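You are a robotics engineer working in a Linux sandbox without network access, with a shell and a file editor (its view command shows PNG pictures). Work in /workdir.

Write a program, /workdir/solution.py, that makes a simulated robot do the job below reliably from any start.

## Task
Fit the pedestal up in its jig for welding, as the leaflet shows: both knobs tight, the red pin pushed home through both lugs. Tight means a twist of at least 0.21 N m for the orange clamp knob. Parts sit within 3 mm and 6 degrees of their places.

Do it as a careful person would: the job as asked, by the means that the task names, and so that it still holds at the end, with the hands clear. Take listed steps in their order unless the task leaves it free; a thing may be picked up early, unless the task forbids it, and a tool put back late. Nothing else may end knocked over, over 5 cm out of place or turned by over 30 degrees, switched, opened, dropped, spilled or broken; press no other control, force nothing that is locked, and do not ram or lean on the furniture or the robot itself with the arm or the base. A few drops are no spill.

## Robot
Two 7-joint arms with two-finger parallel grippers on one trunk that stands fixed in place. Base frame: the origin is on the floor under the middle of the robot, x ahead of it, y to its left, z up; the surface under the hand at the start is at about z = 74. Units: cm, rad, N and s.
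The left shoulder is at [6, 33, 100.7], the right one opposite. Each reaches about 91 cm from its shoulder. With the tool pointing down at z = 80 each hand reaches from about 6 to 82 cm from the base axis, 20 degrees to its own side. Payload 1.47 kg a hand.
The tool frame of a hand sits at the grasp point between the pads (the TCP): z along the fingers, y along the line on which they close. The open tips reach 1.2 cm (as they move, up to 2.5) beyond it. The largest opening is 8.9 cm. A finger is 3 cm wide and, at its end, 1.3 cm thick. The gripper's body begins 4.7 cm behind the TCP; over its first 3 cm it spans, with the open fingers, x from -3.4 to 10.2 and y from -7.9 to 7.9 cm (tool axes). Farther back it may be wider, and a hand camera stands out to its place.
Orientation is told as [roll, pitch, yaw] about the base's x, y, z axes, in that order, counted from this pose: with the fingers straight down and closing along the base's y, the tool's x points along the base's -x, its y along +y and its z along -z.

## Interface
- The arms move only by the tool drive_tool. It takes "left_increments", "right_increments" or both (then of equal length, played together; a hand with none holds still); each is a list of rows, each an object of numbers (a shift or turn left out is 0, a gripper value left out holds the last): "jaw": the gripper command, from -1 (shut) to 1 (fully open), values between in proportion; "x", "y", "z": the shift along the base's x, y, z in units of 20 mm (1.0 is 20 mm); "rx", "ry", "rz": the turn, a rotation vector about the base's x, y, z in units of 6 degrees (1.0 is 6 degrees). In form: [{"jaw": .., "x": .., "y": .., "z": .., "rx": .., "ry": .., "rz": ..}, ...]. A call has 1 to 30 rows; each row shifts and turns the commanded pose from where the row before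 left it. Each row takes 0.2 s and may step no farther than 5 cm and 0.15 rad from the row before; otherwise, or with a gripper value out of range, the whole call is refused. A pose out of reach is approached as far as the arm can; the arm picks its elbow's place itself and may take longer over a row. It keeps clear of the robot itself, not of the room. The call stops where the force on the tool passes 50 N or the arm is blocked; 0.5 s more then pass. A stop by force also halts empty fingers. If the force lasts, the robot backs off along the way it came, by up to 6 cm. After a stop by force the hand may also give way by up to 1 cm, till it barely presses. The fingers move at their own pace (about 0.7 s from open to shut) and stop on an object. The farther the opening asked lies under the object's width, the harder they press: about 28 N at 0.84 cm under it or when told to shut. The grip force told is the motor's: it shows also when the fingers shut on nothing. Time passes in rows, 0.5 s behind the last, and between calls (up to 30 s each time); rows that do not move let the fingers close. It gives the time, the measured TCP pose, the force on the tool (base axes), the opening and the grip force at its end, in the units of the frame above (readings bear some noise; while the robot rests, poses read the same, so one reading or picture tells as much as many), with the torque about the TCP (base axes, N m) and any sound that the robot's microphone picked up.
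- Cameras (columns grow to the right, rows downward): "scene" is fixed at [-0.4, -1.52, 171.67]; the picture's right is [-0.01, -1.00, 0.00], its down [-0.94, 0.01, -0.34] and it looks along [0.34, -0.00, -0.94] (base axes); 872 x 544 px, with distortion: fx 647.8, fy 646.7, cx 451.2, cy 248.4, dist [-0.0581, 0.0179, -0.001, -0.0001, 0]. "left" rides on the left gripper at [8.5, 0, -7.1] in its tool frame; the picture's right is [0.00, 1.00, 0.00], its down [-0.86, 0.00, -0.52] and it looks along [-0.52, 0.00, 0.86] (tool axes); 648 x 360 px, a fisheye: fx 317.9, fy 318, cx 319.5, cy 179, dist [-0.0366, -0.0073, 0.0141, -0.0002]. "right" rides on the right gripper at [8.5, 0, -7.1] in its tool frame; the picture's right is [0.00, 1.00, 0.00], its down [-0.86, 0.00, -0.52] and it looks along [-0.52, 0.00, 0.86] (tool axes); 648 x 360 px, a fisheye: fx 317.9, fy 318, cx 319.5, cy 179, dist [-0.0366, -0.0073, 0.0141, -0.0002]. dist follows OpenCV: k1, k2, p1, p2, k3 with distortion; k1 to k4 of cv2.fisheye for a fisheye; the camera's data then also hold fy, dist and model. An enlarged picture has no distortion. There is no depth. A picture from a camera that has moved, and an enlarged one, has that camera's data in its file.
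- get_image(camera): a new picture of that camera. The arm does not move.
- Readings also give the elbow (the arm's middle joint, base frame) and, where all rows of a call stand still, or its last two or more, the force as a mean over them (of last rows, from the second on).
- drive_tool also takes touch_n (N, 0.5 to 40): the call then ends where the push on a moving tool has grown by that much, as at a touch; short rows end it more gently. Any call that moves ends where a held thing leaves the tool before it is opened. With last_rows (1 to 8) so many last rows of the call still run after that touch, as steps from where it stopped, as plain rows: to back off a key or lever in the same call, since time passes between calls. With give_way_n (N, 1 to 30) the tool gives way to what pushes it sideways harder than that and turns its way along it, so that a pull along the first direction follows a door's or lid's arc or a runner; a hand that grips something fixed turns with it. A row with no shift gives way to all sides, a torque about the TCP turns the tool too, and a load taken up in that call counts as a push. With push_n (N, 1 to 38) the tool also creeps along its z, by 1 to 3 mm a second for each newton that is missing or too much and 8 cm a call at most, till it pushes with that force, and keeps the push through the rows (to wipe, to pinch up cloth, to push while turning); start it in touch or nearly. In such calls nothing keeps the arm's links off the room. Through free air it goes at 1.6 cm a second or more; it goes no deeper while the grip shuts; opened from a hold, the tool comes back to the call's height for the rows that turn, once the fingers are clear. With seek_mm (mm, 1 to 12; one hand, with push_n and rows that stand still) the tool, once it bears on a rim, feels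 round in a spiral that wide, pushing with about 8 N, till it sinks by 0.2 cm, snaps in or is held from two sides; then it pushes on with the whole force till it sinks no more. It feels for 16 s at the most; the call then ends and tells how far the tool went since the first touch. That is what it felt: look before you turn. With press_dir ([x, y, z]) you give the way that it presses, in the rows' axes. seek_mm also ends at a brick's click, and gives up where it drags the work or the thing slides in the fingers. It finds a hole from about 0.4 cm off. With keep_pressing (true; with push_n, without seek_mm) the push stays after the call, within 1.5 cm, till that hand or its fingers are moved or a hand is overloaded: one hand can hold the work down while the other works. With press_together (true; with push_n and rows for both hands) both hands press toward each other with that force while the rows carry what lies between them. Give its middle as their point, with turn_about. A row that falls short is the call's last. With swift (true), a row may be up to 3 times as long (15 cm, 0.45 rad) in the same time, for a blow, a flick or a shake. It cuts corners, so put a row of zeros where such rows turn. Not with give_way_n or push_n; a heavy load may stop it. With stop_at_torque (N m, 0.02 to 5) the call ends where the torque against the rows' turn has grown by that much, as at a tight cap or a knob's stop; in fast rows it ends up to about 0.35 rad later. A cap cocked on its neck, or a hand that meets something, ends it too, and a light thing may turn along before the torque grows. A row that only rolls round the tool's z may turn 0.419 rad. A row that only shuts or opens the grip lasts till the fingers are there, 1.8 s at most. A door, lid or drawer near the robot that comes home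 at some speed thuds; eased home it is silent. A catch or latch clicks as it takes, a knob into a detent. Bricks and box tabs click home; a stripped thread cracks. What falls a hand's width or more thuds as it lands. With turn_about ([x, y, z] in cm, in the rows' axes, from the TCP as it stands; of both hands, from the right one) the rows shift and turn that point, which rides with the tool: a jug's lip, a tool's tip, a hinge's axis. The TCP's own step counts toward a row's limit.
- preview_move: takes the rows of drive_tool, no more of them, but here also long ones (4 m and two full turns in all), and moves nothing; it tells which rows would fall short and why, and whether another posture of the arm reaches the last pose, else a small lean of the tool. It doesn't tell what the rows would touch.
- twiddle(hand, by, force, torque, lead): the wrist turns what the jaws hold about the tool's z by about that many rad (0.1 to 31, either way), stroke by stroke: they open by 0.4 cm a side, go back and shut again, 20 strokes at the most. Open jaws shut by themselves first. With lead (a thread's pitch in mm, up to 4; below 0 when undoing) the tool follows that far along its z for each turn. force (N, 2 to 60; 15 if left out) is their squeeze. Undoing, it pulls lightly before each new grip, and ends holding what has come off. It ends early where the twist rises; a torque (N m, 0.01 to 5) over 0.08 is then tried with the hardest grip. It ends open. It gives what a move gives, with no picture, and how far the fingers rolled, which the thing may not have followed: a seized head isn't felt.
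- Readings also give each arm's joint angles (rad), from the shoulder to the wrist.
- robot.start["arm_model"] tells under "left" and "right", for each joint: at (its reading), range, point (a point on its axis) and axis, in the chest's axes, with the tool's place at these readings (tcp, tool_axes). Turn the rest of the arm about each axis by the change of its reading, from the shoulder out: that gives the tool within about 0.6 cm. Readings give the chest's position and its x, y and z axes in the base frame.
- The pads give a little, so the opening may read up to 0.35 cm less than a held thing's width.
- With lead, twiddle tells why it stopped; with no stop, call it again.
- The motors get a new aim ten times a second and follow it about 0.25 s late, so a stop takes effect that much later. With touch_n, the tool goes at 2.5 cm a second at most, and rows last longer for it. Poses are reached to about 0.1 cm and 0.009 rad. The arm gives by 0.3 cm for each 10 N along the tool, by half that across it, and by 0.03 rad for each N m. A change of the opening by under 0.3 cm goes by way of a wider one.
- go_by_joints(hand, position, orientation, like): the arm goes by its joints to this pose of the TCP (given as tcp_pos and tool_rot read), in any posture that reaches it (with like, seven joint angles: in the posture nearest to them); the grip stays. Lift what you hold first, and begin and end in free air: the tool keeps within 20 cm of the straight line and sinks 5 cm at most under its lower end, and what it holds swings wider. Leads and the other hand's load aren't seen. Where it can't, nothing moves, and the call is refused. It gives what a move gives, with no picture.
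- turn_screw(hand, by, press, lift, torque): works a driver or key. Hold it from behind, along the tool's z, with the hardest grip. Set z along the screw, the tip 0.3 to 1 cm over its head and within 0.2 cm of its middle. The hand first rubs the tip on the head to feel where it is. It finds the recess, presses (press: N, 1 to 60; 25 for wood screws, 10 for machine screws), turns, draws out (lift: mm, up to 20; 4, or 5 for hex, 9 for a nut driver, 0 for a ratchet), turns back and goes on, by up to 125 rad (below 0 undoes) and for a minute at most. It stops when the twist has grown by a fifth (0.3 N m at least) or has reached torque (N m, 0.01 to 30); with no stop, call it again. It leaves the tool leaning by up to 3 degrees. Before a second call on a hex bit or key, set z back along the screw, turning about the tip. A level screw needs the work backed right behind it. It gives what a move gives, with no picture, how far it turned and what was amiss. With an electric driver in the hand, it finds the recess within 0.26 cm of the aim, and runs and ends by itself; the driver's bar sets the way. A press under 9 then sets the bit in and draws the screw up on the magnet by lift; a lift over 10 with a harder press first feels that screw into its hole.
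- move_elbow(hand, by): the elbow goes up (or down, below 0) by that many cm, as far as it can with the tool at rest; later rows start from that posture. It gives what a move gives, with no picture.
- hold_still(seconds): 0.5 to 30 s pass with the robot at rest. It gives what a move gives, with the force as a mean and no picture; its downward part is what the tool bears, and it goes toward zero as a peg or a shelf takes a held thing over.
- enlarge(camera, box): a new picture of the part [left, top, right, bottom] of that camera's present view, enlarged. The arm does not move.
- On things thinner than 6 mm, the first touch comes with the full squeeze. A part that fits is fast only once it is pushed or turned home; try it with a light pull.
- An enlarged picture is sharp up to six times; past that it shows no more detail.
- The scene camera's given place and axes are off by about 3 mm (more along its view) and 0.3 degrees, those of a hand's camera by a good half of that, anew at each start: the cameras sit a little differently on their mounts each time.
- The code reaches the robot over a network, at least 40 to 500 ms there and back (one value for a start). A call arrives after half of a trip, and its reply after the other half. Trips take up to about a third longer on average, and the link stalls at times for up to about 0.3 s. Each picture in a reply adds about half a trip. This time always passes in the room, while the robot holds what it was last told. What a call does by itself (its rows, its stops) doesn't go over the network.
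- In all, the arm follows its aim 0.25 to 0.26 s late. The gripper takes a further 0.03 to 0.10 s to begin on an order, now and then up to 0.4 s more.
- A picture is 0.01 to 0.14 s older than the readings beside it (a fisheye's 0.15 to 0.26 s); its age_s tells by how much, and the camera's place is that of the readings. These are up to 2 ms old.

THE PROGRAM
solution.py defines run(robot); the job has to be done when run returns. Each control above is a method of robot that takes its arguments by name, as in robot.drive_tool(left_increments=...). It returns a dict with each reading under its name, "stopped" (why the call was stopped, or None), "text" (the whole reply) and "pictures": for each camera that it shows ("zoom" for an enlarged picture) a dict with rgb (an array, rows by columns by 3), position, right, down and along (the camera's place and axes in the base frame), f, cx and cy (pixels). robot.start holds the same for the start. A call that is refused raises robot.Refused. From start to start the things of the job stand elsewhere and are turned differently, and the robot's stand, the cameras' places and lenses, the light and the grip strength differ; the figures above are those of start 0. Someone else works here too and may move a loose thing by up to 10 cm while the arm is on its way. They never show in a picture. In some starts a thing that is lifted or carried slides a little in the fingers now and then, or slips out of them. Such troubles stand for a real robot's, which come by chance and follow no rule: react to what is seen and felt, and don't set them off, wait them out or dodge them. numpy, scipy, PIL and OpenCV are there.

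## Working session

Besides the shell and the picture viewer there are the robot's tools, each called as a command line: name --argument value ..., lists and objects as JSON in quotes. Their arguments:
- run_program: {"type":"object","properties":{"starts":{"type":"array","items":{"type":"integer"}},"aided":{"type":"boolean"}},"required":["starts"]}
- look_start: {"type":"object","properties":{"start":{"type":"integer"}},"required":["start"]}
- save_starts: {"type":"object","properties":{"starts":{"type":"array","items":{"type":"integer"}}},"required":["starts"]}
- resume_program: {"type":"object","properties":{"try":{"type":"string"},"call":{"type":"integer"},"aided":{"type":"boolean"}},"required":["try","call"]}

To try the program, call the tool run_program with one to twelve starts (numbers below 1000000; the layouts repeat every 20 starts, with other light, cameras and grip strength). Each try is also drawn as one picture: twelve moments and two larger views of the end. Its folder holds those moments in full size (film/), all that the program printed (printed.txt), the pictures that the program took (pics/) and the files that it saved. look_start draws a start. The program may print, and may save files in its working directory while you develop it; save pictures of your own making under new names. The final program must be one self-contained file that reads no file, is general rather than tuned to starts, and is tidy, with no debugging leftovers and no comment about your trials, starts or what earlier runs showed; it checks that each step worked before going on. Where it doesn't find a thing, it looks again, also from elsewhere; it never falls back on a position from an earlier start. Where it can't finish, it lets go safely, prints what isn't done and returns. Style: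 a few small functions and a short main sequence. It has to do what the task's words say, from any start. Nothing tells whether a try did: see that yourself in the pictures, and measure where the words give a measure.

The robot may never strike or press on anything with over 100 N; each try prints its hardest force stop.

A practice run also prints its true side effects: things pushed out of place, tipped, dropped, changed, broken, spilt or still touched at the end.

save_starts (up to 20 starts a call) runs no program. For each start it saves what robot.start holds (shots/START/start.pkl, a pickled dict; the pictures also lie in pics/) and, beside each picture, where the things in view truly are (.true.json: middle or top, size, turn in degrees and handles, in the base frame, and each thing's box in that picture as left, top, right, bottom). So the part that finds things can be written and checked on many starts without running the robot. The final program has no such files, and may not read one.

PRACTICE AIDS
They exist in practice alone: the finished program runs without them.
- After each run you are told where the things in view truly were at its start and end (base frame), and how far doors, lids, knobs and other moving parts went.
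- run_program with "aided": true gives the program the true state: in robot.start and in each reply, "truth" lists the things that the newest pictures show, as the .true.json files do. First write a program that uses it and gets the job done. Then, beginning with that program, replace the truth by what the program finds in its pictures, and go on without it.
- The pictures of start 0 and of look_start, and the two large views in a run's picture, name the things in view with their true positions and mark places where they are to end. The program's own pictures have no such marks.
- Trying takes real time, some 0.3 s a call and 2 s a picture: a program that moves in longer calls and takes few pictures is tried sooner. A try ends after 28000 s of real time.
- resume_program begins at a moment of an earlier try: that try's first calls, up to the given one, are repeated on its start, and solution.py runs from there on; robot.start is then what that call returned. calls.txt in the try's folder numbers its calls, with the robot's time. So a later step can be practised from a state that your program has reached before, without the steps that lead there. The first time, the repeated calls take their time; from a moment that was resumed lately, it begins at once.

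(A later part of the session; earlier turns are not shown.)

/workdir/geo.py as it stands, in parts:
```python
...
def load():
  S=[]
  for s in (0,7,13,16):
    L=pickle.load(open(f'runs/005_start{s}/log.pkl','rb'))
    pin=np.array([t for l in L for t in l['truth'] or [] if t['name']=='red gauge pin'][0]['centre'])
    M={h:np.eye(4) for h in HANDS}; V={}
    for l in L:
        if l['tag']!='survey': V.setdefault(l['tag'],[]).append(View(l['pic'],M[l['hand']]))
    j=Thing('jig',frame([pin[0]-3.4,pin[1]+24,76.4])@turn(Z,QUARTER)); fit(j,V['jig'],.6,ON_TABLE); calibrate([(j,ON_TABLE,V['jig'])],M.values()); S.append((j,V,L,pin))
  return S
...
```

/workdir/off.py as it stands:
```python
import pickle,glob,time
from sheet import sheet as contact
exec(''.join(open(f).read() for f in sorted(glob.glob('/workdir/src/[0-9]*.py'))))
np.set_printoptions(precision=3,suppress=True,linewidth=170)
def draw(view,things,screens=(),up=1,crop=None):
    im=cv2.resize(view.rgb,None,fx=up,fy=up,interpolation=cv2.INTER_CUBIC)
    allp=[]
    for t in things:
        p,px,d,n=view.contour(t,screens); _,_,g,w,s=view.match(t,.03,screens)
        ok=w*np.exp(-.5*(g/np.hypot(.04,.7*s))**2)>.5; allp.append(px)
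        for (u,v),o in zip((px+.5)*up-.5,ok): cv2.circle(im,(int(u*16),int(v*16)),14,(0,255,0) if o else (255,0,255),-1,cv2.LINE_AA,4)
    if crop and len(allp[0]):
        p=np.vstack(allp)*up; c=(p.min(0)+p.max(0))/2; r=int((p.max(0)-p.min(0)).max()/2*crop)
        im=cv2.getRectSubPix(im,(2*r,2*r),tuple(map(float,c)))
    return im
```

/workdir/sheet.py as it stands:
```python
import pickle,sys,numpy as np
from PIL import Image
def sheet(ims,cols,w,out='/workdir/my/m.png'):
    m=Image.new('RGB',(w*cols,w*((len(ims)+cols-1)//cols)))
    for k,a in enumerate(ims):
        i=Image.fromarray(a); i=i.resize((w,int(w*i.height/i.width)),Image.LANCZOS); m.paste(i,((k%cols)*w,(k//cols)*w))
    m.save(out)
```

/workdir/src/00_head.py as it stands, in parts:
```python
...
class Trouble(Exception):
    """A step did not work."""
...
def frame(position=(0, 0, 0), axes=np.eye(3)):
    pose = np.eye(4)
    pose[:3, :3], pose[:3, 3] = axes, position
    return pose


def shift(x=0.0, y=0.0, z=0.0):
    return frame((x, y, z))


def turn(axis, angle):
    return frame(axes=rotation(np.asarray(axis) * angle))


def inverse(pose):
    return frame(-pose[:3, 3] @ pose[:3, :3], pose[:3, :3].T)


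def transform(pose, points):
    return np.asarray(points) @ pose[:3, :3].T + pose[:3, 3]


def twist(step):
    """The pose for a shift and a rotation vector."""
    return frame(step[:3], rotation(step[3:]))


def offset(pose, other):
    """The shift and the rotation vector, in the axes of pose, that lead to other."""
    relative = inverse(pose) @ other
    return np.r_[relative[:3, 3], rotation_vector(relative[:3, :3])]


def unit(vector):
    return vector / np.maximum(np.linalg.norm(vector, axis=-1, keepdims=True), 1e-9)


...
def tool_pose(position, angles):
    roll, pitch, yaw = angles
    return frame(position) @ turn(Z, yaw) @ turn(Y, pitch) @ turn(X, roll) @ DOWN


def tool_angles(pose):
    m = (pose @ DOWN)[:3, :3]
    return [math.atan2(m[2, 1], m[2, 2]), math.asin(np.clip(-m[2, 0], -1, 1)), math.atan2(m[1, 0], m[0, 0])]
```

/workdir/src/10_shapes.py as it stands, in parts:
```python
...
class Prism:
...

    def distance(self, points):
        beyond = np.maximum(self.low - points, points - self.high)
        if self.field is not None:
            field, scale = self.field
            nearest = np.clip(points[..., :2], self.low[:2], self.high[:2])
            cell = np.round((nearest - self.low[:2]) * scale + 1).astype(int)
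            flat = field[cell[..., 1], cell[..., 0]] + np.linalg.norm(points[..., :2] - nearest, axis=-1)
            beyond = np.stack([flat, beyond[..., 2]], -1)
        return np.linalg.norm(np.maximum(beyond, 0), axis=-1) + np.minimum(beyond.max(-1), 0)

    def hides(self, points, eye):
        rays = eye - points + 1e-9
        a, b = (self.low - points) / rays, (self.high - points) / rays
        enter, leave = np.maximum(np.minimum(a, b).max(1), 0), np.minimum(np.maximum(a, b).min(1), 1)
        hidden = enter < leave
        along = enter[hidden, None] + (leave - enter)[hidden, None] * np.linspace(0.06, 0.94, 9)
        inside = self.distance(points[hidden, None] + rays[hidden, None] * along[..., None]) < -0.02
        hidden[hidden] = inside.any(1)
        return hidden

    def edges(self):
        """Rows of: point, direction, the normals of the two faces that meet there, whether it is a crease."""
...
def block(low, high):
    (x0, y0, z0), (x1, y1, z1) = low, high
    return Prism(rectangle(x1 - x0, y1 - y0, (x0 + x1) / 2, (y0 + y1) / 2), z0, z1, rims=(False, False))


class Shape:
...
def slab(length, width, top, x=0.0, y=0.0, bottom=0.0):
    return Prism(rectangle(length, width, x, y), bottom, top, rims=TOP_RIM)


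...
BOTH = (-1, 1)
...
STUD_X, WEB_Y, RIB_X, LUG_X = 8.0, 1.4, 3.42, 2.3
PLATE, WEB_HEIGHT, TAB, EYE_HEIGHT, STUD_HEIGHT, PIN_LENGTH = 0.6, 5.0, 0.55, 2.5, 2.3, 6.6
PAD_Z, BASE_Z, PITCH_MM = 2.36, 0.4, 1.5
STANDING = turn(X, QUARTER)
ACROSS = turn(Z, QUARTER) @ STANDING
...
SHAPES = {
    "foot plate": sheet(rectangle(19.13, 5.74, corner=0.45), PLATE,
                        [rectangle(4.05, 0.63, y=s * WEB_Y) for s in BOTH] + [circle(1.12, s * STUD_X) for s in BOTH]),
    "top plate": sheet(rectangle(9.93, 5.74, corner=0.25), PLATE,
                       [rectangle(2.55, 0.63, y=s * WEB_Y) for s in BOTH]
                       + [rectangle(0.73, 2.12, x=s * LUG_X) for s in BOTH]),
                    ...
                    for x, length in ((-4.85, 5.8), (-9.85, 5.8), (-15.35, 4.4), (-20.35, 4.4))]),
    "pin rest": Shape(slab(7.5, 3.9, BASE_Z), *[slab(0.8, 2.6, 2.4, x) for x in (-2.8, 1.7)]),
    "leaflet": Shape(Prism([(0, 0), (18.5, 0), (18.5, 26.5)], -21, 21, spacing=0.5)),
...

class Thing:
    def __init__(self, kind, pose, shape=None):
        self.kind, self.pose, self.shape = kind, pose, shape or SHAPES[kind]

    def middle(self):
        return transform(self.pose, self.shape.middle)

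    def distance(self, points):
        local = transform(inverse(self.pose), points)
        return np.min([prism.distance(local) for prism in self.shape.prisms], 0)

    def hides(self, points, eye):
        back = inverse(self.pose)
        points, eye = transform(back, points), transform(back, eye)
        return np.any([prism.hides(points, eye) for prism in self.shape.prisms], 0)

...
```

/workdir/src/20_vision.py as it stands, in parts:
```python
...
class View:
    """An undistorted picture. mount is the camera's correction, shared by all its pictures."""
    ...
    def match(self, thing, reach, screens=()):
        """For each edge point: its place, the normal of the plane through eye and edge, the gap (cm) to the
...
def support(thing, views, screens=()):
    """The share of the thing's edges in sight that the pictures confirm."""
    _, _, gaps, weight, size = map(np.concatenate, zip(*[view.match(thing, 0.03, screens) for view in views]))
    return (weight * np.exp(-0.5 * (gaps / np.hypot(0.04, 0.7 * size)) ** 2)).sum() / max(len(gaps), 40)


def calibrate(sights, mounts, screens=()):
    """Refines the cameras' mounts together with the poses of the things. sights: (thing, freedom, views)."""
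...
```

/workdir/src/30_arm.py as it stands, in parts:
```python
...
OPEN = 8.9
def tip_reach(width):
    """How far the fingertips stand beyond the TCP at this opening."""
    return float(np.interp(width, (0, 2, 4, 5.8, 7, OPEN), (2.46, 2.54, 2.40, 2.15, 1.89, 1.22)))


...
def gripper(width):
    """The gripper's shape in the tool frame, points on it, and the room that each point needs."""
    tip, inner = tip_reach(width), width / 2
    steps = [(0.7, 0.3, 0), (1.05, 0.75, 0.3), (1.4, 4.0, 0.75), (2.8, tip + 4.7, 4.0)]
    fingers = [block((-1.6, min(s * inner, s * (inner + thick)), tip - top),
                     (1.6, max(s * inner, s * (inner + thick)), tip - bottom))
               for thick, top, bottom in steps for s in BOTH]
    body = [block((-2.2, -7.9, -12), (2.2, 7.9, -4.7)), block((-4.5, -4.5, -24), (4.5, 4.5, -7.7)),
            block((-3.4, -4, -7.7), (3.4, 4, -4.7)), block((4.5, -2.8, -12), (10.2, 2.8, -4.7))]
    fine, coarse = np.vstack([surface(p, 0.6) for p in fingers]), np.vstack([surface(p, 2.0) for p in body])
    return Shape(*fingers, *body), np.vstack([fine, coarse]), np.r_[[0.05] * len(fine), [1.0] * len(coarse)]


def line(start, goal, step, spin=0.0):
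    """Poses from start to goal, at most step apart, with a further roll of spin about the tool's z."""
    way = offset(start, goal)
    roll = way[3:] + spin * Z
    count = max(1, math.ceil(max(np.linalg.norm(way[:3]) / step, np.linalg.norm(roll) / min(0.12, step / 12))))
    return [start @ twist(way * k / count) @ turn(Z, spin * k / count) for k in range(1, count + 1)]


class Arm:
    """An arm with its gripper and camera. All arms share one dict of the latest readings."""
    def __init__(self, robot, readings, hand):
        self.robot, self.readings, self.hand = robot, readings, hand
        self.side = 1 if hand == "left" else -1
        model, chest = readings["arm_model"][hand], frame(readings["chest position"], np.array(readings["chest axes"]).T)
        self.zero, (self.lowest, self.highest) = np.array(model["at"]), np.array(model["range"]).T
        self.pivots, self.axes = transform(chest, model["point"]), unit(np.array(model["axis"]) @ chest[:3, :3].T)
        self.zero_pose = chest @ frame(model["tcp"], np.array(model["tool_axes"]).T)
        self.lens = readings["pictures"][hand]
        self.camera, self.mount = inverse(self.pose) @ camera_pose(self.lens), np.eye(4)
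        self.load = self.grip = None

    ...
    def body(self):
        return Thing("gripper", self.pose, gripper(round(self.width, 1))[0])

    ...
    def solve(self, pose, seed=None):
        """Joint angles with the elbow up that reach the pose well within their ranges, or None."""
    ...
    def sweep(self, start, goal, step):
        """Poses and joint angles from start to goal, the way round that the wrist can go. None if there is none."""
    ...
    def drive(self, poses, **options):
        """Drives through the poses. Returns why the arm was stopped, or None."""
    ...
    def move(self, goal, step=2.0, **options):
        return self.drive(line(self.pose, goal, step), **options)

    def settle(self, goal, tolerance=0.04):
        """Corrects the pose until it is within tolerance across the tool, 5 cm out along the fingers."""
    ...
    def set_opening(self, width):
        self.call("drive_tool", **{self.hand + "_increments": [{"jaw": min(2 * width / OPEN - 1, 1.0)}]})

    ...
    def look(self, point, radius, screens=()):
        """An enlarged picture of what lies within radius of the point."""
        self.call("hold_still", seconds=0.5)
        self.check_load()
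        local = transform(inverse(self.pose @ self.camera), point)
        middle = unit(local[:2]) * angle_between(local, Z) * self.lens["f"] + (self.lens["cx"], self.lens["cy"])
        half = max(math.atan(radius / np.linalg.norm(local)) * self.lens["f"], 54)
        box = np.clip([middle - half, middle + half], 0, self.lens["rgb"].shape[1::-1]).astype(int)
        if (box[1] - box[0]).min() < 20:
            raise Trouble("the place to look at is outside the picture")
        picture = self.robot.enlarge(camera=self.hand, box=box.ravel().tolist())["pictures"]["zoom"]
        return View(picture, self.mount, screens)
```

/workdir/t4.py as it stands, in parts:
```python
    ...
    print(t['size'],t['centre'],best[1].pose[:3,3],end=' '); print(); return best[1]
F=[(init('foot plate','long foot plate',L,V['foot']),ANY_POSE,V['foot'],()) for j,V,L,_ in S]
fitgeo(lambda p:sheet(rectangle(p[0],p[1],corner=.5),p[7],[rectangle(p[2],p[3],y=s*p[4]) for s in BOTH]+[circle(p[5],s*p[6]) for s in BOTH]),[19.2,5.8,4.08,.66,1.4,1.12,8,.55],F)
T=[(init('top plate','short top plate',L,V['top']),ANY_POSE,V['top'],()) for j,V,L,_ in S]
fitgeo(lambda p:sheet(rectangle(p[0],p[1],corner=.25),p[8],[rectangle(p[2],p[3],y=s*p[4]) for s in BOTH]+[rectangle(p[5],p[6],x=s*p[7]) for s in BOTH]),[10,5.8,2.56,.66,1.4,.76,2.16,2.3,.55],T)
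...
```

View /workdir/my/m.png

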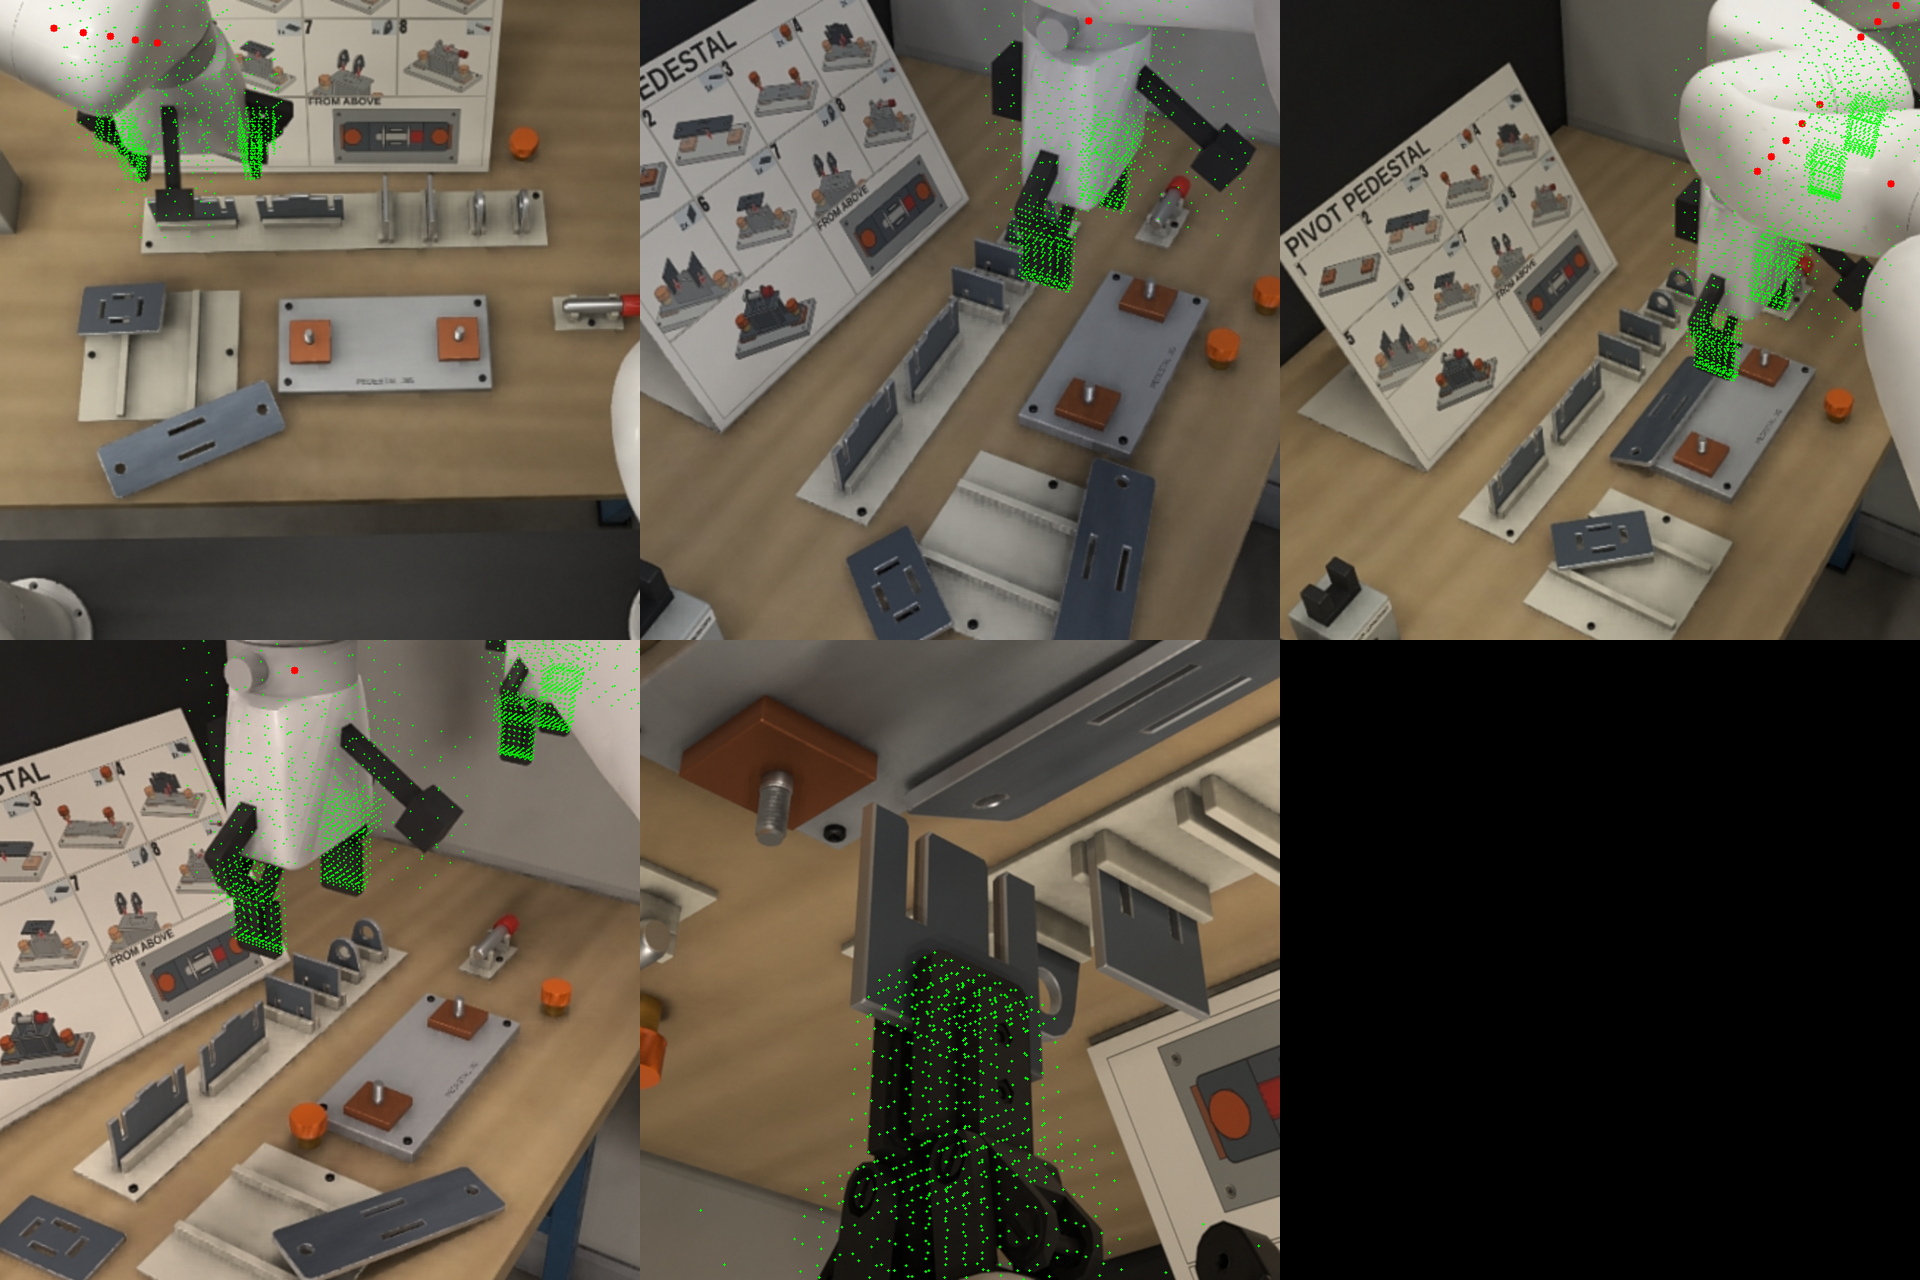

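```bash
cd /workdir && python3 - <<'E'
s=open('src/30_arm.py').read()
a=s.index('    body = [block((-2.2'); b=s.index('    fine, coarse')
s=s[:a]+'''    body = [block((-2.2, -7.9, -12), (2.2, 7.9, -4.7)), block((-3.4, -4, -12), (3.4, 4, -4.7)),
            block((-6, -4.5, -24), (6, 4.5, -10)), block((6, -1.8, -13), (10.6, 1.8, -5.3))]
'''+s[b:]
open('src/30_arm.py','w').write(s)
s=open('src/10_shapes.py').read()
a=s.index('    def distance(self, points):\n        local'); b=s.index('    def hides(self, points, eye):\n        back')
s=s[:a]+'''    def touches(self, points, room=0.0):
        """Whether any of the points is nearer than its room."""
        local, room = transform(inverse(self.pose), points), np.broadcast_to(room, len(points))
        near = np.maximum(self.shape.low - local, local - self.shape.high).max(1) < room
        return near.any() and any((prism.distance(local[near]) < room[near]).any() for prism in self.shape.prisms)

    def points(self):
        return transform(self.pose, self.shape.edges[:, :3])

'''+s[b:]
s=s.replace('''        self.kind, self.pose, self.shape = kind, pose, shape or SHAPES[kind]
''','''        self.kind, self.pose, self.shape = kind, pose, shape or SHAPES[kind]
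        self.place = None
''')
s=s.replace('''class Thing:
''','''ROUND = [turn(Z, k * math.pi / 12) for k in range(24)]
FLIPS = [np.eye(4), turn(Y, math.pi), turn(Z, math.pi), turn(X, math.pi)]
SYMMETRIES = {"foot plate": FLIPS, "top plate": FLIPS, "web": FLIPS[:2], "rib": FLIPS[:2], "lug": FLIPS[:2],
              "knob": ROUND, "pin": ROUND}


class Thing:
    """A shape at a pose. place is its pose in the jig's frame by design, once it has been fitted."""

''')
open('src/10_shapes.py','w').write(s)
E
cat > src/40_cell.py <<'E'
# ---------------------------------------------------------------- moving about the cell

LINK_RADIUS = 6.0


class Cell:
    """The arms and all that is known to be on the table."""

    def __init__(self, robot):
        readings = dict(robot.start)
        self.arms = [Arm(robot, readings, hand) for hand in ("right", "left")]
        self.things, self.jig = [], None

    def other(self, arm):
        return self.arms[arm is self.arms[0]]

    def fitted(self, kind):
        return [thing for thing in self.things if thing.kind == kind and thing.place is not None]

    def loose(self, kind):
        return [thing for thing in self.things if thing.kind == kind and thing.place is None]

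    def is_clear(self, points, room, ignore=None):
        return (points[:, 2] - room > TABLE_Z).all() and \
            not any(thing.touches(points, room) for thing in self.things if thing is not ignore)

    def hand_is_clear(self, pose, width, ignore=None, least=0.0):
        _, points, room = gripper(round(width, 1))
        return self.is_clear(transform(pose, points), np.maximum(room, least), ignore)

    def posture(self, arm, pose):
        """Joint angles that reach the pose with the links clear of the room, or None."""
        joints = arm.solve(pose)
        if joints is not None and abs(joints[6]) < 2.8 and self.is_clear(arm.links(joints), LINK_RADIUS + 1):
            return joints
        return None

    def look(self, arm, point, radius):
        view = arm.look(point, radius)
        view.screens = [each.body() for each in self.arms]
        return view


def spheres(arm, pose, joints):
    links, hand = arm.links(joints), transform(pose, gripper(OPEN)[1][::9])
    return np.vstack([links, hand]), np.r_[[LINK_RADIUS + 1] * len(links), [2.0] * len(hand)]


def meets(arm, pose, joints, other):
    """Whether the arm in this posture comes too near to the other one as it stands."""
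    (a, a_radii), (b, b_radii) = spheres(arm, pose, joints), spheres(other, other.pose, other.joints)
    return (np.linalg.norm(a[:, None] - b, axis=2) < a_radii[:, None] + b_radii).any()


def passes(cell, arm, pose):
    """Whether the hand and its load have room at this pose on their way."""
    if arm.load:
        points = transform(pose @ inverse(arm.grip.pose), arm.load.shape.edges[::2, :3])
        if not cell.is_clear(points, 1.0, arm.load):
            return False
    return cell.hand_is_clear(pose, arm.width, arm.load, 1.0)


def route(cell, arm, goal):
    """The lowest free way up, across and down to the goal, and the postures on the way across."""
    for lift in (0, 1.5, 3, 5, 7, 10, 14, 20):
        ends = [shift(z=lift) @ pose for pose in (arm.pose, goal)]
        if abs(ends[0][2, 3] - ends[1][2, 3]) > 1 and lift:
            height = min(end[2, 3] for end in ends)
            ends = [shift(z=max(height - pose[2, 3], 0)) @ pose for pose in (arm.pose, goal)]
        if all(passes(cell, arm, pose) for pose in ends[:bool(lift)] + line(*ends, 1.5)[:-1]):
            way = arm.sweep(*ends, 3.0)
            if way and all(passes(cell, arm, pose) for pose in way[0][:-1]):
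                legs = [line(arm.pose, ends[0], 2.0), way[0], line(ends[1], goal, 2.0)]
                return [pose for leg in legs for pose in leg + leg[-1:]], list(zip(*way))
    raise Trouble(f"the {arm.hand} arm finds no free way")


def travel(cell, arm, goal):
    """Takes the tool to the goal, after sending the other arm aside if that is in the way."""
    poses, across = route(cell, arm, goal)
    other = cell.other(arm)
    if not other.load and any(meets(arm, pose, joints, other) for pose, joints in across[::-2]):
        park(cell, other)
    stopped = arm.drive(poses)
    note("travel", arm.hand, goal[:3, 3], len(poses), arm.joints, stopped)
    if stopped or np.linalg.norm(offset(arm.pose, goal) * (1, 1, 1, 10, 10, 10)) > 1.5:
        raise Trouble(f"the {arm.hand} arm did not arrive ({stopped})")


def parking(arm):
    return tool_pose((36, 32 * arm.side, 108), (0, 0, math.pi))


def park(cell, arm):
    arm.drive(route(cell, arm, parking(arm))[0])


def viewpoint(arm, point, heading, slant, distance):
    """The tool pose from which the camera sees the point along this heading, slant from the vertical."""
    off_axis = np.clip(slant, 0.25, 0.5)
    target = arm.camera[:3, 3] + distance * np.array([-math.sin(off_axis), 0, math.cos(off_axis)])
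    return tool_pose(point, (0, off_axis - slant, heading)) @ frame(-target)


def go_and_look(cell, arm, point, radius, heading, slant=0.5, distance=26.0):
    """Looks at the point from the free viewpoint whose heading is nearest to the one asked for."""
    other = cell.other(arm)
    for change in sorted(np.arange(-3.0, 3.1, 0.25), key=abs):
        pose = viewpoint(arm, point, heading + change, slant, distance)
        joints = cell.posture(arm, pose)
        if joints is None or not passes(cell, arm, pose) or (other.load and meets(arm, pose, joints, other)):
            continue
        if np.linalg.norm(offset(arm.pose, pose) * (1, 1, 1, 20, 20, 20)) > 1.5:
            travel(cell, arm, pose)
        return cell.look(arm, point, radius)
    raise Trouble(f"the {arm.hand} camera has no view of the place")


E
cat > src/60_grips.py <<'E'
# ---------------------------------------------------------------- choosing a grip

Grip = namedtuple("Grip", "pose width cost")
Grasp = namedtuple("Grasp", "arm grip tool")
GAP = 0.9
APPROACH = 5.0


def grip_at(tips, approach, closing, width, cost=0.0, lean=0.0, roll=0.0):
    """The grip whose shut fingertips have their middle at tips, all in the part's frame."""
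    axes = np.c_[np.cross(closing, approach), closing, approach]
    pose = frame(tips, axes) @ turn(Y, lean) @ turn(X, roll) @ shift(z=-tip_reach(width))
    return Grip(pose, width, cost + 3 * abs(lean) + 8 * abs(roll))


def spread(step, count):
    return [k * step for k in range(-count, count + 1)]


@functools.lru_cache(None)
def grips(kind):
    """The grips with which a part can be put into its place."""
    if kind in ("foot plate", "top plate"):
        return [grip_at((x, 0, z), -Z, Y, 5.8, 0.3 * abs(x) + cost, lean, roll)
                for x in spread(0.8, 6 if kind == "foot plate" else 3) for lean in spread(0.15, 2)
                for roll in spread(0.08, 2) for z, cost in ((-0.5, 0), (-0.22, 0.3), (-0.1, 1), (0.0, 2.5))]
    if kind == "knob":
        return [grip_at((0, 0, z), -Z, Y, 3.15, cost) for z, cost in ((1.0, 0), (1.7, 0.5), (2.2, 1))]
    if kind == "pin":
        return [grip_at((x, 0, 1.75), X, Y, 2.35, cost) for x, cost in ((1.2, 0), (0.7, 0.5))]
    if kind == "rib":
        return [grip_at((0, 2.4, 0), -Y, X, 5.8)]
    thickness, level = (0.5, 2.8) if kind == "web" else (0.6, 1.6)
    return [grip_at((0, level, 0), -Y, Z, thickness)]


def grip_is_clear(cell, part, tool, width):
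    """Whether the fingers can come in along their axis and shut."""
    opened = [(tool @ shift(z=-back), width + GAP) for back in (0, 1, 2.5, APPROACH)]
    return all(cell.hand_is_clear(pose, opening, part) for pose, opening in [(tool, width)] + opened)


def seating(cell, arm, part, grip, seat):
    """Of the part's alike poses in its seat, the one that suits the arm best with this grip, or None."""
    options = []
    for pose in (seat @ symmetry for symmetry in SYMMETRIES[part.kind]):
        tool = pose @ grip.pose
        joints = cell.posture(arm, tool) if tool[2, 2] < -0.85 else None
        if joints is not None:
            options.append((abs(joints[6]) + 40 * (1 + tool[2, 2]), pose))
    for _, pose in sorted(options, key=lambda option: option[0]):
        if grip_is_clear(cell, part, pose @ grip.pose, grip.width):
            return pose
    return None


def plan_grasp(cell, part, seat, arms):
    """The best grasp of the part where it lies with which it can also be put into its seat, or None."""
    options = []
    for grip, symmetry in itertools.product(grips(part.kind), SYMMETRIES[part.kind]):
        tool = part.pose @ symmetry @ grip.pose
        for arm in arms if tool[2, 2] < -0.7 else ():
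            outward = unit((tool[:3, 3] - arm.pivots[1]) * (1, 1, 0))
            cost = grip.cost + 8 * (1 + tool[2, 2]) - 0.1 * tool[:3, 0] @ outward + 1.5 * (arm.hand == "left")
            options.append((cost, Grasp(arm, grip, tool)))
    for _, (arm, grip, tool) in sorted(options, key=lambda option: option[0]):
        if grip_is_clear(cell, part, tool, grip.width) \
                and all(cell.posture(arm, tool @ shift(z=-back)) is not None for back in (0, 2 * APPROACH)) \
                and seating(cell, arm, part, grip, seat) is not None:
            return Grasp(arm, grip, tool)
    return None


E
cat > src/70_job.py <<'E'
# ---------------------------------------------------------------- the job

DECK = 2 * PLATE + WEB_HEIGHT
PLACES = [("foot plate", shift(z=PLATE / 2)),
          *[("knob", shift(s * STUD_X, 0, PLATE)) for s in BOTH],
          *[("web", shift(0, s * WEB_Y, PLATE) @ STANDING) for s in BOTH],
          *[("rib", shift(s * RIB_X, 0, PLATE) @ ACROSS) for s in BOTH],
          ("top plate", shift(z=DECK - PLATE / 2)),
          *[("lug", shift(s * LUG_X, 0, DECK) @ ACROSS) for s in BOTH],
          ("pin", shift(-LUG_X - 0.3, 0, DECK + EYE_HEIGHT) @ turn(Y, -QUARTER))]
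RESTS_ON = {"web": "foot plate", "rib": "web", "top plate": "web", "lug": "top plate", "pin": "lug"}
ENGAGEMENT = {"foot plate": STUD_HEIGHT, "knob": STUD_HEIGHT - PLATE, "web": TAB, "rib": WEB_HEIGHT,
              "top plate": TAB, "lug": TAB, "pin": PIN_LENGTH}
SEEN = 0.45


def seat_for(cell, kind, place):
    """Where the part belongs, going by the measured poses of the parts that take it."""
    design = cell.jig.pose @ place
    errors = [offset(design, thing.pose @ inverse(thing.place) @ place) for thing in cell.fitted(RESTS_ON.get(kind))]
    return design @ twist(np.mean(errors, 0)) if errors else design


def backed_off(cell, kind, pose, distance):
    return frame(distance * (-cell.jig.pose[:3, 0] if kind == "pin" else Z)) @ pose


def heading_of(pose):
    return tool_angles(pose)[2]


def view_radius(part):
    return part.shape.radius + 1.0


def pick_up(cell, part, seat):
    grasp = plan_grasp(cell, part, seat, cell.arms)
    if not grasp:
        raise Trouble(f"there is no way to grasp the {part.kind}")
    arm = grasp.arm
    arm.set_opening(OPEN)
    views = [go_and_look(cell, arm, part.middle(), view_radius(part) + 1, heading_of(grasp.tool) + 1.2, 0.6)]
    travel(cell, arm, grasp.tool @ shift(z=-2 * APPROACH))
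    views.append(cell.look(arm, part.middle(), view_radius(part) + 1))
    seen = fit(part, views, 0.3, screens=cell.things)
    note("located", part.kind, part.middle(), seen)
    keep(cell, "pick", part, views)
    if seen < SEEN:
        raise Trouble(f"the {part.kind} is not where it was")
    grasp = plan_grasp(cell, part, seat, [arm])
    if not grasp:
        raise Trouble(f"there is no way to grasp the {part.kind}")
    note("grasp", arm.hand, grasp.grip.cost, tool_angles(grasp.tool))
    arm.set_opening(grasp.grip.width + GAP)
    travel(cell, arm, grasp.tool @ shift(z=-APPROACH))
    arm.move(grasp.tool @ shift(z=-APPROACH + 1.5))
    arm.settle(grasp.tool @ shift(z=-APPROACH + 1.5), 0.1)
    stopped = arm.move(grasp.tool, 0.5, touch_n=6)
    note("down", offset(grasp.tool, arm.pose), stopped)
    arm.settle(grasp.tool, 0.08)
    arm.set_opening(0)
    note("shut", arm.width, offset(grasp.tool, arm.pose))
    if abs(arm.width - grasp.grip.width) > 0.35:
        raise Trouble(f"the fingers missed the {part.kind}")
    error = offset(grasp.tool, arm.pose) * (1, 0, 1, 0, 1, 0)
    arm.load, arm.grip = part, grasp.grip._replace(pose=grasp.grip.pose @ twist(error))
    arm.move(shift(z=2.5) @ arm.pose, 0.7)
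    return arm


def watch(cell, arm, part):
    """Pictures of the part from the hand that works and from the other one."""
    observer = cell.other(arm)
    go_and_look(cell, observer, transform(cell.jig.pose, (0, 0, 5)), None, -0.8 * observer.side, 0.95, 36.0)
    return [cell.look(each, part.middle(), view_radius(part) + 0.5) for each in (observer, arm)]


def measure_load(cell, arm):
    part = arm.load
    views = watch(cell, arm, part)
    axes, before = np.abs(arm.grip.pose[:3, :3]), part.pose
    freedom = np.r_[axes @ (0.5, 0.05, 0.5), axes @ (0.05, 0.15, 0.02)]
    seen = fit(part, views, 0.25, freedom, cell.things)
    note("in hand", part.kind, offset(before, part.pose), seen)
    keep(cell, "held", part, views)
    arm.grip = arm.grip._replace(pose=inverse(part.pose) @ arm.pose)


def insert(cell, arm, seat):
    kind = arm.load.kind
    tool = seat @ arm.grip.pose
    entry = backed_off(cell, kind, tool, ENGAGEMENT[kind] + 0.25)
    arm.move(entry, 0.5)
    arm.settle(entry)
    note("entry", offset(entry, arm.pose))
    stopped = arm.move(backed_off(cell, kind, tool, -0.15), 0.25, touch_n=4)
    note("inserted", (arm.pose - tool)[:3, 3], stopped, arm.readings[arm.hand + "_force"], arm.readings[arm.hand + "_ft_torque"])


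def tighten(arm):
    arm.load = None
    for _ in range(3):
        reply = arm.call("twiddle", hand=arm.hand, by=31.0, force=15.0, torque=0.3, lead=PITCH_MM)
        note("twiddle", reply["text"])


def fit_part(cell, kind, place):
    seat = seat_for(cell, kind, place)
    part = min(cell.loose(kind), key=lambda thing: np.linalg.norm(thing.middle() - seat[:3, 3]))
    arm = pick_up(cell, part, seat)
    alike = seating(cell, arm, part, arm.grip, seat)
    travel(cell, arm, backed_off(cell, kind, alike @ arm.grip.pose, ENGAGEMENT[kind] + 1.2))
    measure_load(cell, arm)
    insert(cell, arm, alike)
    if kind == "knob":
        tighten(arm)
    arm.load = None
    arm.set_opening(arm.grip.width + GAP)
    arm.move(arm.pose @ shift(z=-APPROACH), 1.0)
    arm.set_opening(OPEN)
    part.pose, part.place = seat, place
    views = watch(cell, arm, part)
    seen = fit(part, views, 0.15, (0.2, 0.2, 0.2, 0.03, 0.03, 0.03), cell.things)
    note("placed", kind, offset(seat, part.pose), offset(cell.jig.pose @ place, part.pose), seen)
    keep(cell, "placed", part, views)


def run(robot):
    cell = Cell(robot)
    survey(cell)
    for kind, place in PLACES:
        fit_part(cell, kind, place)
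E
cat > src/50_search.py <<'E'
# ---------------------------------------------------------------- finding things

def straighten(arm):
    """Brings the arm into the elbow-up posture that the planning assumes."""
    pose = parking(arm)
    arm.call("go_by_joints", hand=arm.hand, position=pose[:3, 3].tolist(), orientation=tool_angles(pose),
             like=arm.solve(pose).tolist())


def survey(cell):
    right, left = cell.arms
    straighten(left)
    straighten(right)
    stations = [(left, 24, -QUARTER, 0.2), (left, 4, -QUARTER, 0.2), (right, -18, -QUARTER, 0.2), (right, -42, -QUARTER, 0.4)]
    views = [go_and_look(cell, arm, (44, y, TABLE_Z), 27, heading, slant, 46.0) for arm, y, heading, slant in stations]
    keep(cell, "survey", None, views)
    find_all(cell, views)
    views = [go_and_look(cell, arm, cell.jig.pose[:3, 3], 13, heading, slant, 30.0) for arm in (right, left)
             for heading, slant in ((-arm.side * 0.8, 0.75), (-arm.side * 2.2, 0.3), (arm.side * 2.2, 0.45), (arm.side * 0.9, 0.3))]
    fit(cell.jig, views, 0.4, ON_TABLE, cell.things)
    calibrate([(cell.jig, ON_TABLE, views)], [arm.mount for arm in cell.arms], cell.things)
    note("jig", cell.jig.pose[:3, 3], support(cell.jig, views, cell.things), *[offset(np.eye(4), arm.mount) for arm in cell.arms])
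    keep(cell, "jig", cell.jig, views)


E
python3 - <<'E'
s=open('/workdir/src/40_cell.py').read()
a=s.index('def go_and_look')
s=s[:a]+'''def go_to_view(cell, arm, point, heading, slant, distance):
    """Goes to the free viewpoint whose heading is nearest to the one asked for."""
    other = cell.other(arm)
    for change in sorted(np.arange(-3.0, 3.1, 0.25), key=abs):
        pose = viewpoint(arm, point, heading + change, slant, distance)
        joints = cell.posture(arm, pose)
        if joints is None or not passes(cell, arm, pose) or (other.load and meets(arm, pose, joints, other)):
            continue
        if np.linalg.norm(offset(arm.pose, pose) * (1, 1, 1, 20, 20, 20)) > 1.5:
            travel(cell, arm, pose)
        return
    raise Trouble(f"the {arm.hand} camera has no view of the place")


def go_and_look(cell, arm, point, radius, heading, slant=0.5, distance=26.0):
    go_to_view(cell, arm, point, heading, slant, distance)
    return cell.look(arm, point, radius)


'''
open('/workdir/src/40_cell.py','w').write(s)
s=open('/workdir/src/70_job.py').read()
s=s.replace("go_and_look(cell, observer, transform(cell.jig.pose, (0, 0, 5)), None, -0.8","go_to_view(cell, observer, transform(cell.jig.pose, (0, 0, 5)), -0.8")
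open('/workdir/src/70_job.py','w').write(s)
E
cat > hooks.py <<'E'

# ======== development hooks (not part of the final program)
import pickle as _pk, time as _time, os as _os
np.set_printoptions(precision=3, suppress=True, linewidth=200)
_S = {"n": 0, "k": 0, "cell": None, "log": None}
def note(*a):
    c = _S["cell"]
    if _S["log"] is None: _S["log"] = open("notes.txt", "w")
    f = lambda x: ("%.3f" % x) if isinstance(x, float) else str(np.array(x)) if isinstance(x, (list, tuple, np.ndarray)) else str(x).replace("\n", " | ")
    print("#%d t%.0f c%.0f" % (_S["n"], c.arms[0].readings["t"] if c else 0, _time.process_time()), *map(f, a), file=_S["log"], flush=True)
def _pack(t):
    return dict(kind=t.kind, pose=t.pose.copy(), place=t.place, box=None if t.kind in SHAPES else [(p.low, p.high) for p in t.shape.prisms])
def keep(cell, tag, part, views):
    _S["k"] += 1
    d = dict(tag=tag, call=_S["n"], part=cell.things.index(part) if part in cell.things else None, things=[_pack(t) for t in cell.things], truth=cell.arms[0].readings.get("truth"),
             views=[dict(rgb=cv2.imencode(".jpg", v.rgb, [1, 97, cv2.IMWRITE_JPEG_SAMPLING_FACTOR, cv2.IMWRITE_JPEG_SAMPLING_FACTOR_444])[1], given=v.given, mount=v.mount.copy(), f=v.focal, c=v.centre, screens=[_pack(t) for t in v.screens]) for v in views])
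    _pk.dump(d, open("k%03d_%s_%s.pkl" % (_S["k"], tag, part.kind.split()[0] if part else ""), "wb"))
def checkpoint(cell, index):
    _pk.dump(dict(things=[_pack(t) for t in cell.things], mounts=[a.mount for a in cell.arms], start=_S["start"], index=index), open("state_%02d.pkl" % index, "wb")); note("checkpoint", index)
class _Counting:
    def __init__(s, robot): s.r = robot; s.start = robot.start; s.Refused = robot.Refused
    def __getattr__(s, name):
        def call(**k):
            r = getattr(s.r, name)(**k); _S["n"] += 1; return r
        return call
_init = Cell.__init__
def _cell_init(self, robot):
    _init(self, robot); _S["cell"] = self
Cell.__init__ = _cell_init
def _truth_find_all(cell, views):
    T = {}
    for t in _S["truths"]:
        if all(np.abs(np.array(t["centre"]) - u["centre"]).max() > .3 for u in T.get(t["name"], [])): T.setdefault(t["name"], []).append(t)
    P = np.array(T["red gauge pin"][0]["centre"]); J = shift(P[0] - 3.4, P[1] + 24, TABLE_Z); Q = turn(Z, QUARTER)
    cell.jig = Thing("jig", J @ shift(z=PAD_Z) @ Q)
    cell.things = [cell.jig, Thing("tray", J @ shift(-.5, 24.5) @ Q), Thing("rack", J @ shift(15.5, 4.35) @ Q), Thing("pin rest", J @ shift(3.45, -22.8) @ Q),
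                   Thing("wall", shift(y=P[1] - 20), Shape(block((-100, -50, 0), (200, 0, 200)), slab(1, 1, 1)))]
    for t in T.get("pedestal leaflet", []): cell.things.append(Thing("leaflet", shift(*t["centre"][:2], TABLE_Z) @ turn(Z, math.radians(t["yaw"] + 90)) @ shift(-9.25) @ STANDING))
    for y in (9, 21): cell.things.append(Thing("web", J @ shift(15.5, y, .95) @ Q @ STANDING))
    for y in (-.5, -5.5): cell.things.append(Thing("rib", J @ shift(15.5, y, .4) @ STANDING))
    for y in (-11, -16): cell.things.append(Thing("lug", J @ shift(15.5, y, .95) @ STANDING))
    cell.things.append(Thing("pin", frame(P + [0, -2.2, 0]) @ STANDING @ Q))
    for t in T["orange clamp knob"]: cell.things.append(Thing("knob", shift(*t["centre"][:2], TABLE_Z)))
    for kind, name in (("foot plate", "long foot plate"), ("top plate", "short top plate")):
        t = T[name][0]; best = None
        for a in np.radians(range(0, 360, 45)):
            th = Thing(kind, frame(t["centre"]) @ turn([np.cos(a), np.sin(a), 0], math.radians(t["tilt"])) @ turn(Z, math.radians(t["yaw"]))); q = fit(th, views, .4)
            if best is None or q > best[0]: best = q, th
        cell.things.append(best[1]); note(kind, best[0], best[1].pose[:3, 3] - t["centre"])
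if OPTIONS.get("truth"):
    find_all = _truth_find_all
    _look = Cell.look
    def _cell_look(self, arm, *a, **k):
        v = _look(self, arm, *a, **k); _S["truths"] += arm.readings.get("truth") or []; return v
    Cell.look = _cell_look
_run = run
def run(robot):
    import traceback
    robot = _Counting(robot); _S["truths"] = list(robot.start.get("truth") or [])
    try:
        if OPTIONS.get("resume"):
            st = _pk.load(open(OPTIONS["resume"], "rb")); now = robot.start; robot.start = st["start"]; _S["start"] = st["start"]; _S["n"] = OPTIONS["call"]
            def _resumed(cell):
                cell.arms[0].readings.update({k: v for k, v in now.items() if k != "pictures"})
                for a, m in zip(cell.arms, st["mounts"]): a.mount[:] = m
                for d in st["things"]:
                    t = Thing(d["kind"], d["pose"], d["box"] and Shape(*[block(*b) for b in d["box"]], slab(1, 1, 1))); t.place = d["place"]; cell.things.append(t)
                    if t.kind == "jig": cell.jig = t
            globals()["survey"] = _resumed; del PLACES[OPTIONS.get("until", 99):]; del PLACES[:st["index"]]; _S["first"] = st["index"]
        else:
            _S["start"] = {k: v for k, v in robot.start.items() if k != "truth"}; del PLACES[OPTIONS.get("until", 99):]
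        _fit_part = fit_part; count = [_S.get("first", 0)]
        def _fp(cell, *a):
            checkpoint(cell, count[0]); count[0] += 1
            return _fit_part(cell, *a)
        globals()["fit_part"] = _fp
        _run(robot); note("END")
    except Exception:
        note("EXC", traceback.format_exc()[-900:]); print(traceback.format_exc()[-300:])
E
cat > build.py <<'E'
"""build.py [final] [key=value ...]"""
import glob,re,sys
src=''.join(open(f).read() for f in sorted(glob.glob('/workdir/src/[0-9]*.py')))
if 'final' in sys.argv:
    src=''.join(l for l in src.splitlines(True) if not re.match(r'\s*(note|keep)\(',l))
else:
    opt={a.split('=')[0]:eval(a.split('=')[1]) if a.split('=')[1][0].isdigit() else a.split('=')[1] for a in sys.argv[1:]}
    if 'run' in opt:
        d=glob.glob(f"/workdir/runs/{opt['run']}*")[0]; opt['resume']=f"{d}/state_{opt['part']:02d}.pkl"
        opt['call']=int([l for l in open(d+'/notes.txt') if l.rstrip().endswith(f"checkpoint {opt['part']}")][0].split()[0][1:]); print(d,opt['call'])
    src+=f'\nOPTIONS = {opt!r}\n'+open('/workdir/hooks.py').read()
open('/workdir/solution.py','w').write(src); compile(src,'solution.py','exec')
E
cat >> off.py <<'E'
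def note(*a): pass
def keep(*a): pass
def unpack(d):
    t=Thing(d['kind'],d['pose'],d['box'] and Shape(*[block(*b) for b in d['box']],slab(.01,.01,.01))); t.place=d['place']; return t
def kept(f):
    d=pickle.load(open(glob.glob(f)[0],'rb')); T=[unpack(t) for t in d['things']]; V=[]
    for v in d['views']:
        g=v['given']; V.append(View(dict(rgb=cv2.imdecode(v['rgb'],1),position=g[:3,3],right=g[:3,0],down=g[:3,1],along=g[:3,2],f=v['f'],cx=v['c'][0],cy=v['c'][1]),v['mount'],[unpack(t) for t in v['screens']]))
    return (None if d['part'] is None else T[d['part']]),V,T,d
E
cat > show.py <<'E'
import sys
from off import *
ims=[]
for pat in sys.argv[2:]:
  for f in sorted(glob.glob(f'runs/{sys.argv[1]}*/k*{pat}*.pkl')):
    p,V,T,d=kept(f); print(f)
    ims+=[draw(v,[p] if p else [t for t in T if t.kind!='wall'],T) for v in V]
n=len(ims); cols=2 if n<=4 else 3 if n<=9 else 4 if n<=16 else 5; contact(ims,cols,min(648,1944//cols))
E
sed -i 's/enlarge(camera=self.hand, box=box.ravel().tolist())\["pictures"\]/XX/; s/picture = self.robot.XX\["zoom"\]/picture = self.call("enlarge", camera=self.hand, box=box.ravel().tolist())["pictures"]["zoom"]/' src/30_arm.py; grep -n enlarge src/30_arm.py
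python3 build.py truth=1 until=3
```

```text
152:        """An enlarged picture of what lies within radius of the point."""
161:        picture = self.call("enlarge", camera=self.hand, box=box.ravel().tolist())["pictures"]["zoom"]
```

run_program --starts '[2]' --aided true

```text
start 2: the program ran to its end; ended at 135 s after 53 calls; force stops 0; side effects: none; picture: runs/006_start2/film.png
truly, at the start (base frame, cm): long foot plate middle [39.6, 5.6, 75.3], turned -15.0 degrees; short top plate middle [27.2, -6.8, 74.3], turned -86.0 degrees; long web middle [52.5, 8.0, 77.5], turned -90.0 degrees; cross rib middle [52.5, -13.5, 76.9], turned -90.0 degrees; eye lug middle [52.5, -24.0, 76.8], turned -90.0 degrees; long web middle [52.5, -4.0, 77.5], turned -90.0 degrees; cross rib middle [52.5, -18.5, 76.9], turned -90.0 degrees; eye lug middle [52.5, -29.0, 76.8], turned -90.0 degrees; red gauge pin middle [40.4, -37.0, 76.4], turned 0.0 degrees; orange clamp knob middle [21.9, -22.6, 75.6], turned 101.0 degrees; orange clamp knob middle [31.4, -42.1, 75.6], turned 156.0 degrees; pedestal leaflet middle [71.3, -8.3, 87.3], turned -93.0 degrees
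truly, at the end (base frame, cm): long foot plate middle [39.6, 5.6, 75.3], turned -15.0 degrees; short top plate middle [27.2, -6.8, 74.3], turned -86.0 degrees; long web middle [52.5, 8.0, 77.5], turned -90.0 degrees; cross rib middle [52.5, -13.5, 76.9], turned -90.0 degrees; eye lug middle [52.5, -24.0, 76.8], turned -90.0 degrees; long web middle [52.5, -4.0, 77.5], turned -90.0 degrees; cross rib middle [52.5, -18.5, 76.9], turned -90.0 degrees; eye lug middle [52.5, -29.0, 76.8], turned -90.0 degrees; red gauge pin middle [40.4, -37.0, 76.4], turned 0.0 degrees; orange clamp knob middle [21.9, -22.6, 75.6], turned 101.0 degrees; orange clamp knob middle [31.4, -42.1, 75.6], turned 156.0 degrees; pedestal leaflet middle [71.3, -8.3, 87.3], turned -93.0 degrees; red plug middle [34.9, 35.7, 74.8], turned 0.0 degrees; blue plug middle [39.3, 35.1, 74.8], turned 0.0 degrees; white plug middle [30.5, 34.8, 74.8], turned 0.0 degrees; yellow plug middle [43.7, 37.1, 74.8], turned 0.0 degrees
"solution.py", line 1017, in _fp
    return _fit_part(cell, *a)
  File "solution.py", line 918, in fit_part
    arm = pick_up(cell, part, seat)
  File "solution.py", line 857, in pick_up
    raise Trouble(f"the {part.kind} is not where it was")
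<run_path>.Trouble: the foot plate is not where it was
```

```bash
cd /workdir && cut -c1-220 runs/006_start2/notes.txt | head -40; python3 show.py 006 survey pick
```

```text
#3 t12 c1 travel left [ 43.95   24.982 111.616] 19 [-0.267 -0.312  0.412  1.899  0.07   1.536  1.696] None
#6 t16 c1 travel left [ 43.95    4.982 111.616] 12 [-0.086  0.028  0.756  1.581 -0.056  1.571  2.246] None
#9 t22 c1 travel right [ 43.98  -17.026 111.566] 19 [ 0.394 -0.223 -0.019  1.859  0.042  1.487 -1.201] None
#12 t27 c1 travel right [ 43.98  -32.617 109.269] 11 [ 0.265 -0.344 -0.209  2.012 -0.072  1.464 -1.491] None
#14 t28 c6 foot plate 0.000 [0. 0. 0.]
#14 t28 c9 top plate 0.000 [0. 0. 0.]
#16 t45 c9 travel right [ 29.749 -20.494  93.542] 38 [-0.262 -1.133  0.595  2.871  0.757  1.211  2.171] None
#19 t50 c10 travel right [ 37.214 -13.26   97.92 ] 17 [-0.225 -0.469  0.693  2.347  0.314  1.18   1.236] None
#22 t57 c10 travel right [39.643 -9.335 96.273] 21 [ 0.073 -0.213  0.51   2.253  0.115  1.077 -0.424] None
#26 t67 c10 travel right [ 36.776 -12.75   97.92 ] 16 [ 0.232 -0.368  0.316  2.353  0.122  1.141 -1.768] None
#31 t83 c11 travel left [28.065 -7.581 93.588] 37 [ 1.042 -0.12   0.079  2.335 -0.19   0.731 -2.445] None
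#35 t95 c11 travel left [ 37.163 -12.691  97.97 ] 44 [ 0.981  0.269 -0.009  1.672  0.007  1.203  1.911] None
#39 t103 c12 travel left [ 39.706 -16.632  96.323] 21 [ 0.834  0.456  0.182  1.454 -0.086  1.237  0.086] None
#43 t110 c12 travel left [ 36.824 -13.302  97.97 ] 16 [ 0.651  0.302  0.384  1.644 -0.117  1.216 -1.182] None
#45 t111 c16 jig [ 37.   -13.    76.36] 0.000 [0. 0. 0. 0. 0. 0.] [0. 0. 0. 0. 0. 0.]
#45 t111 c16 checkpoint 0
#48 t128 c17 travel right [42.802 10.053 90.546] 21 [ 0.23   0.6    0.824  1.58  -0.442  1.265  0.208] None
#51 t133 c17 travel right [39.6    3.12  86.969] 16 [-0.038  0.178  0.824  2.244  0.028  0.635  1.005] None
#53 t134 c18 located foot plate [39.6  5.6 75.3] 0.000
#53 t134 c18 EXC Traceback (most recent call last): |   File "solution.py", line 1019, in run |     _run(robot); note("END") |     ~~~~^^^^^^^ |   File "solution.py", line 940, in run |     fit_part(cell, kind, place) | 
runs/006_start2/k001_survey_.pkl
runs/006_start2/k003_pick_foot.pkl
```

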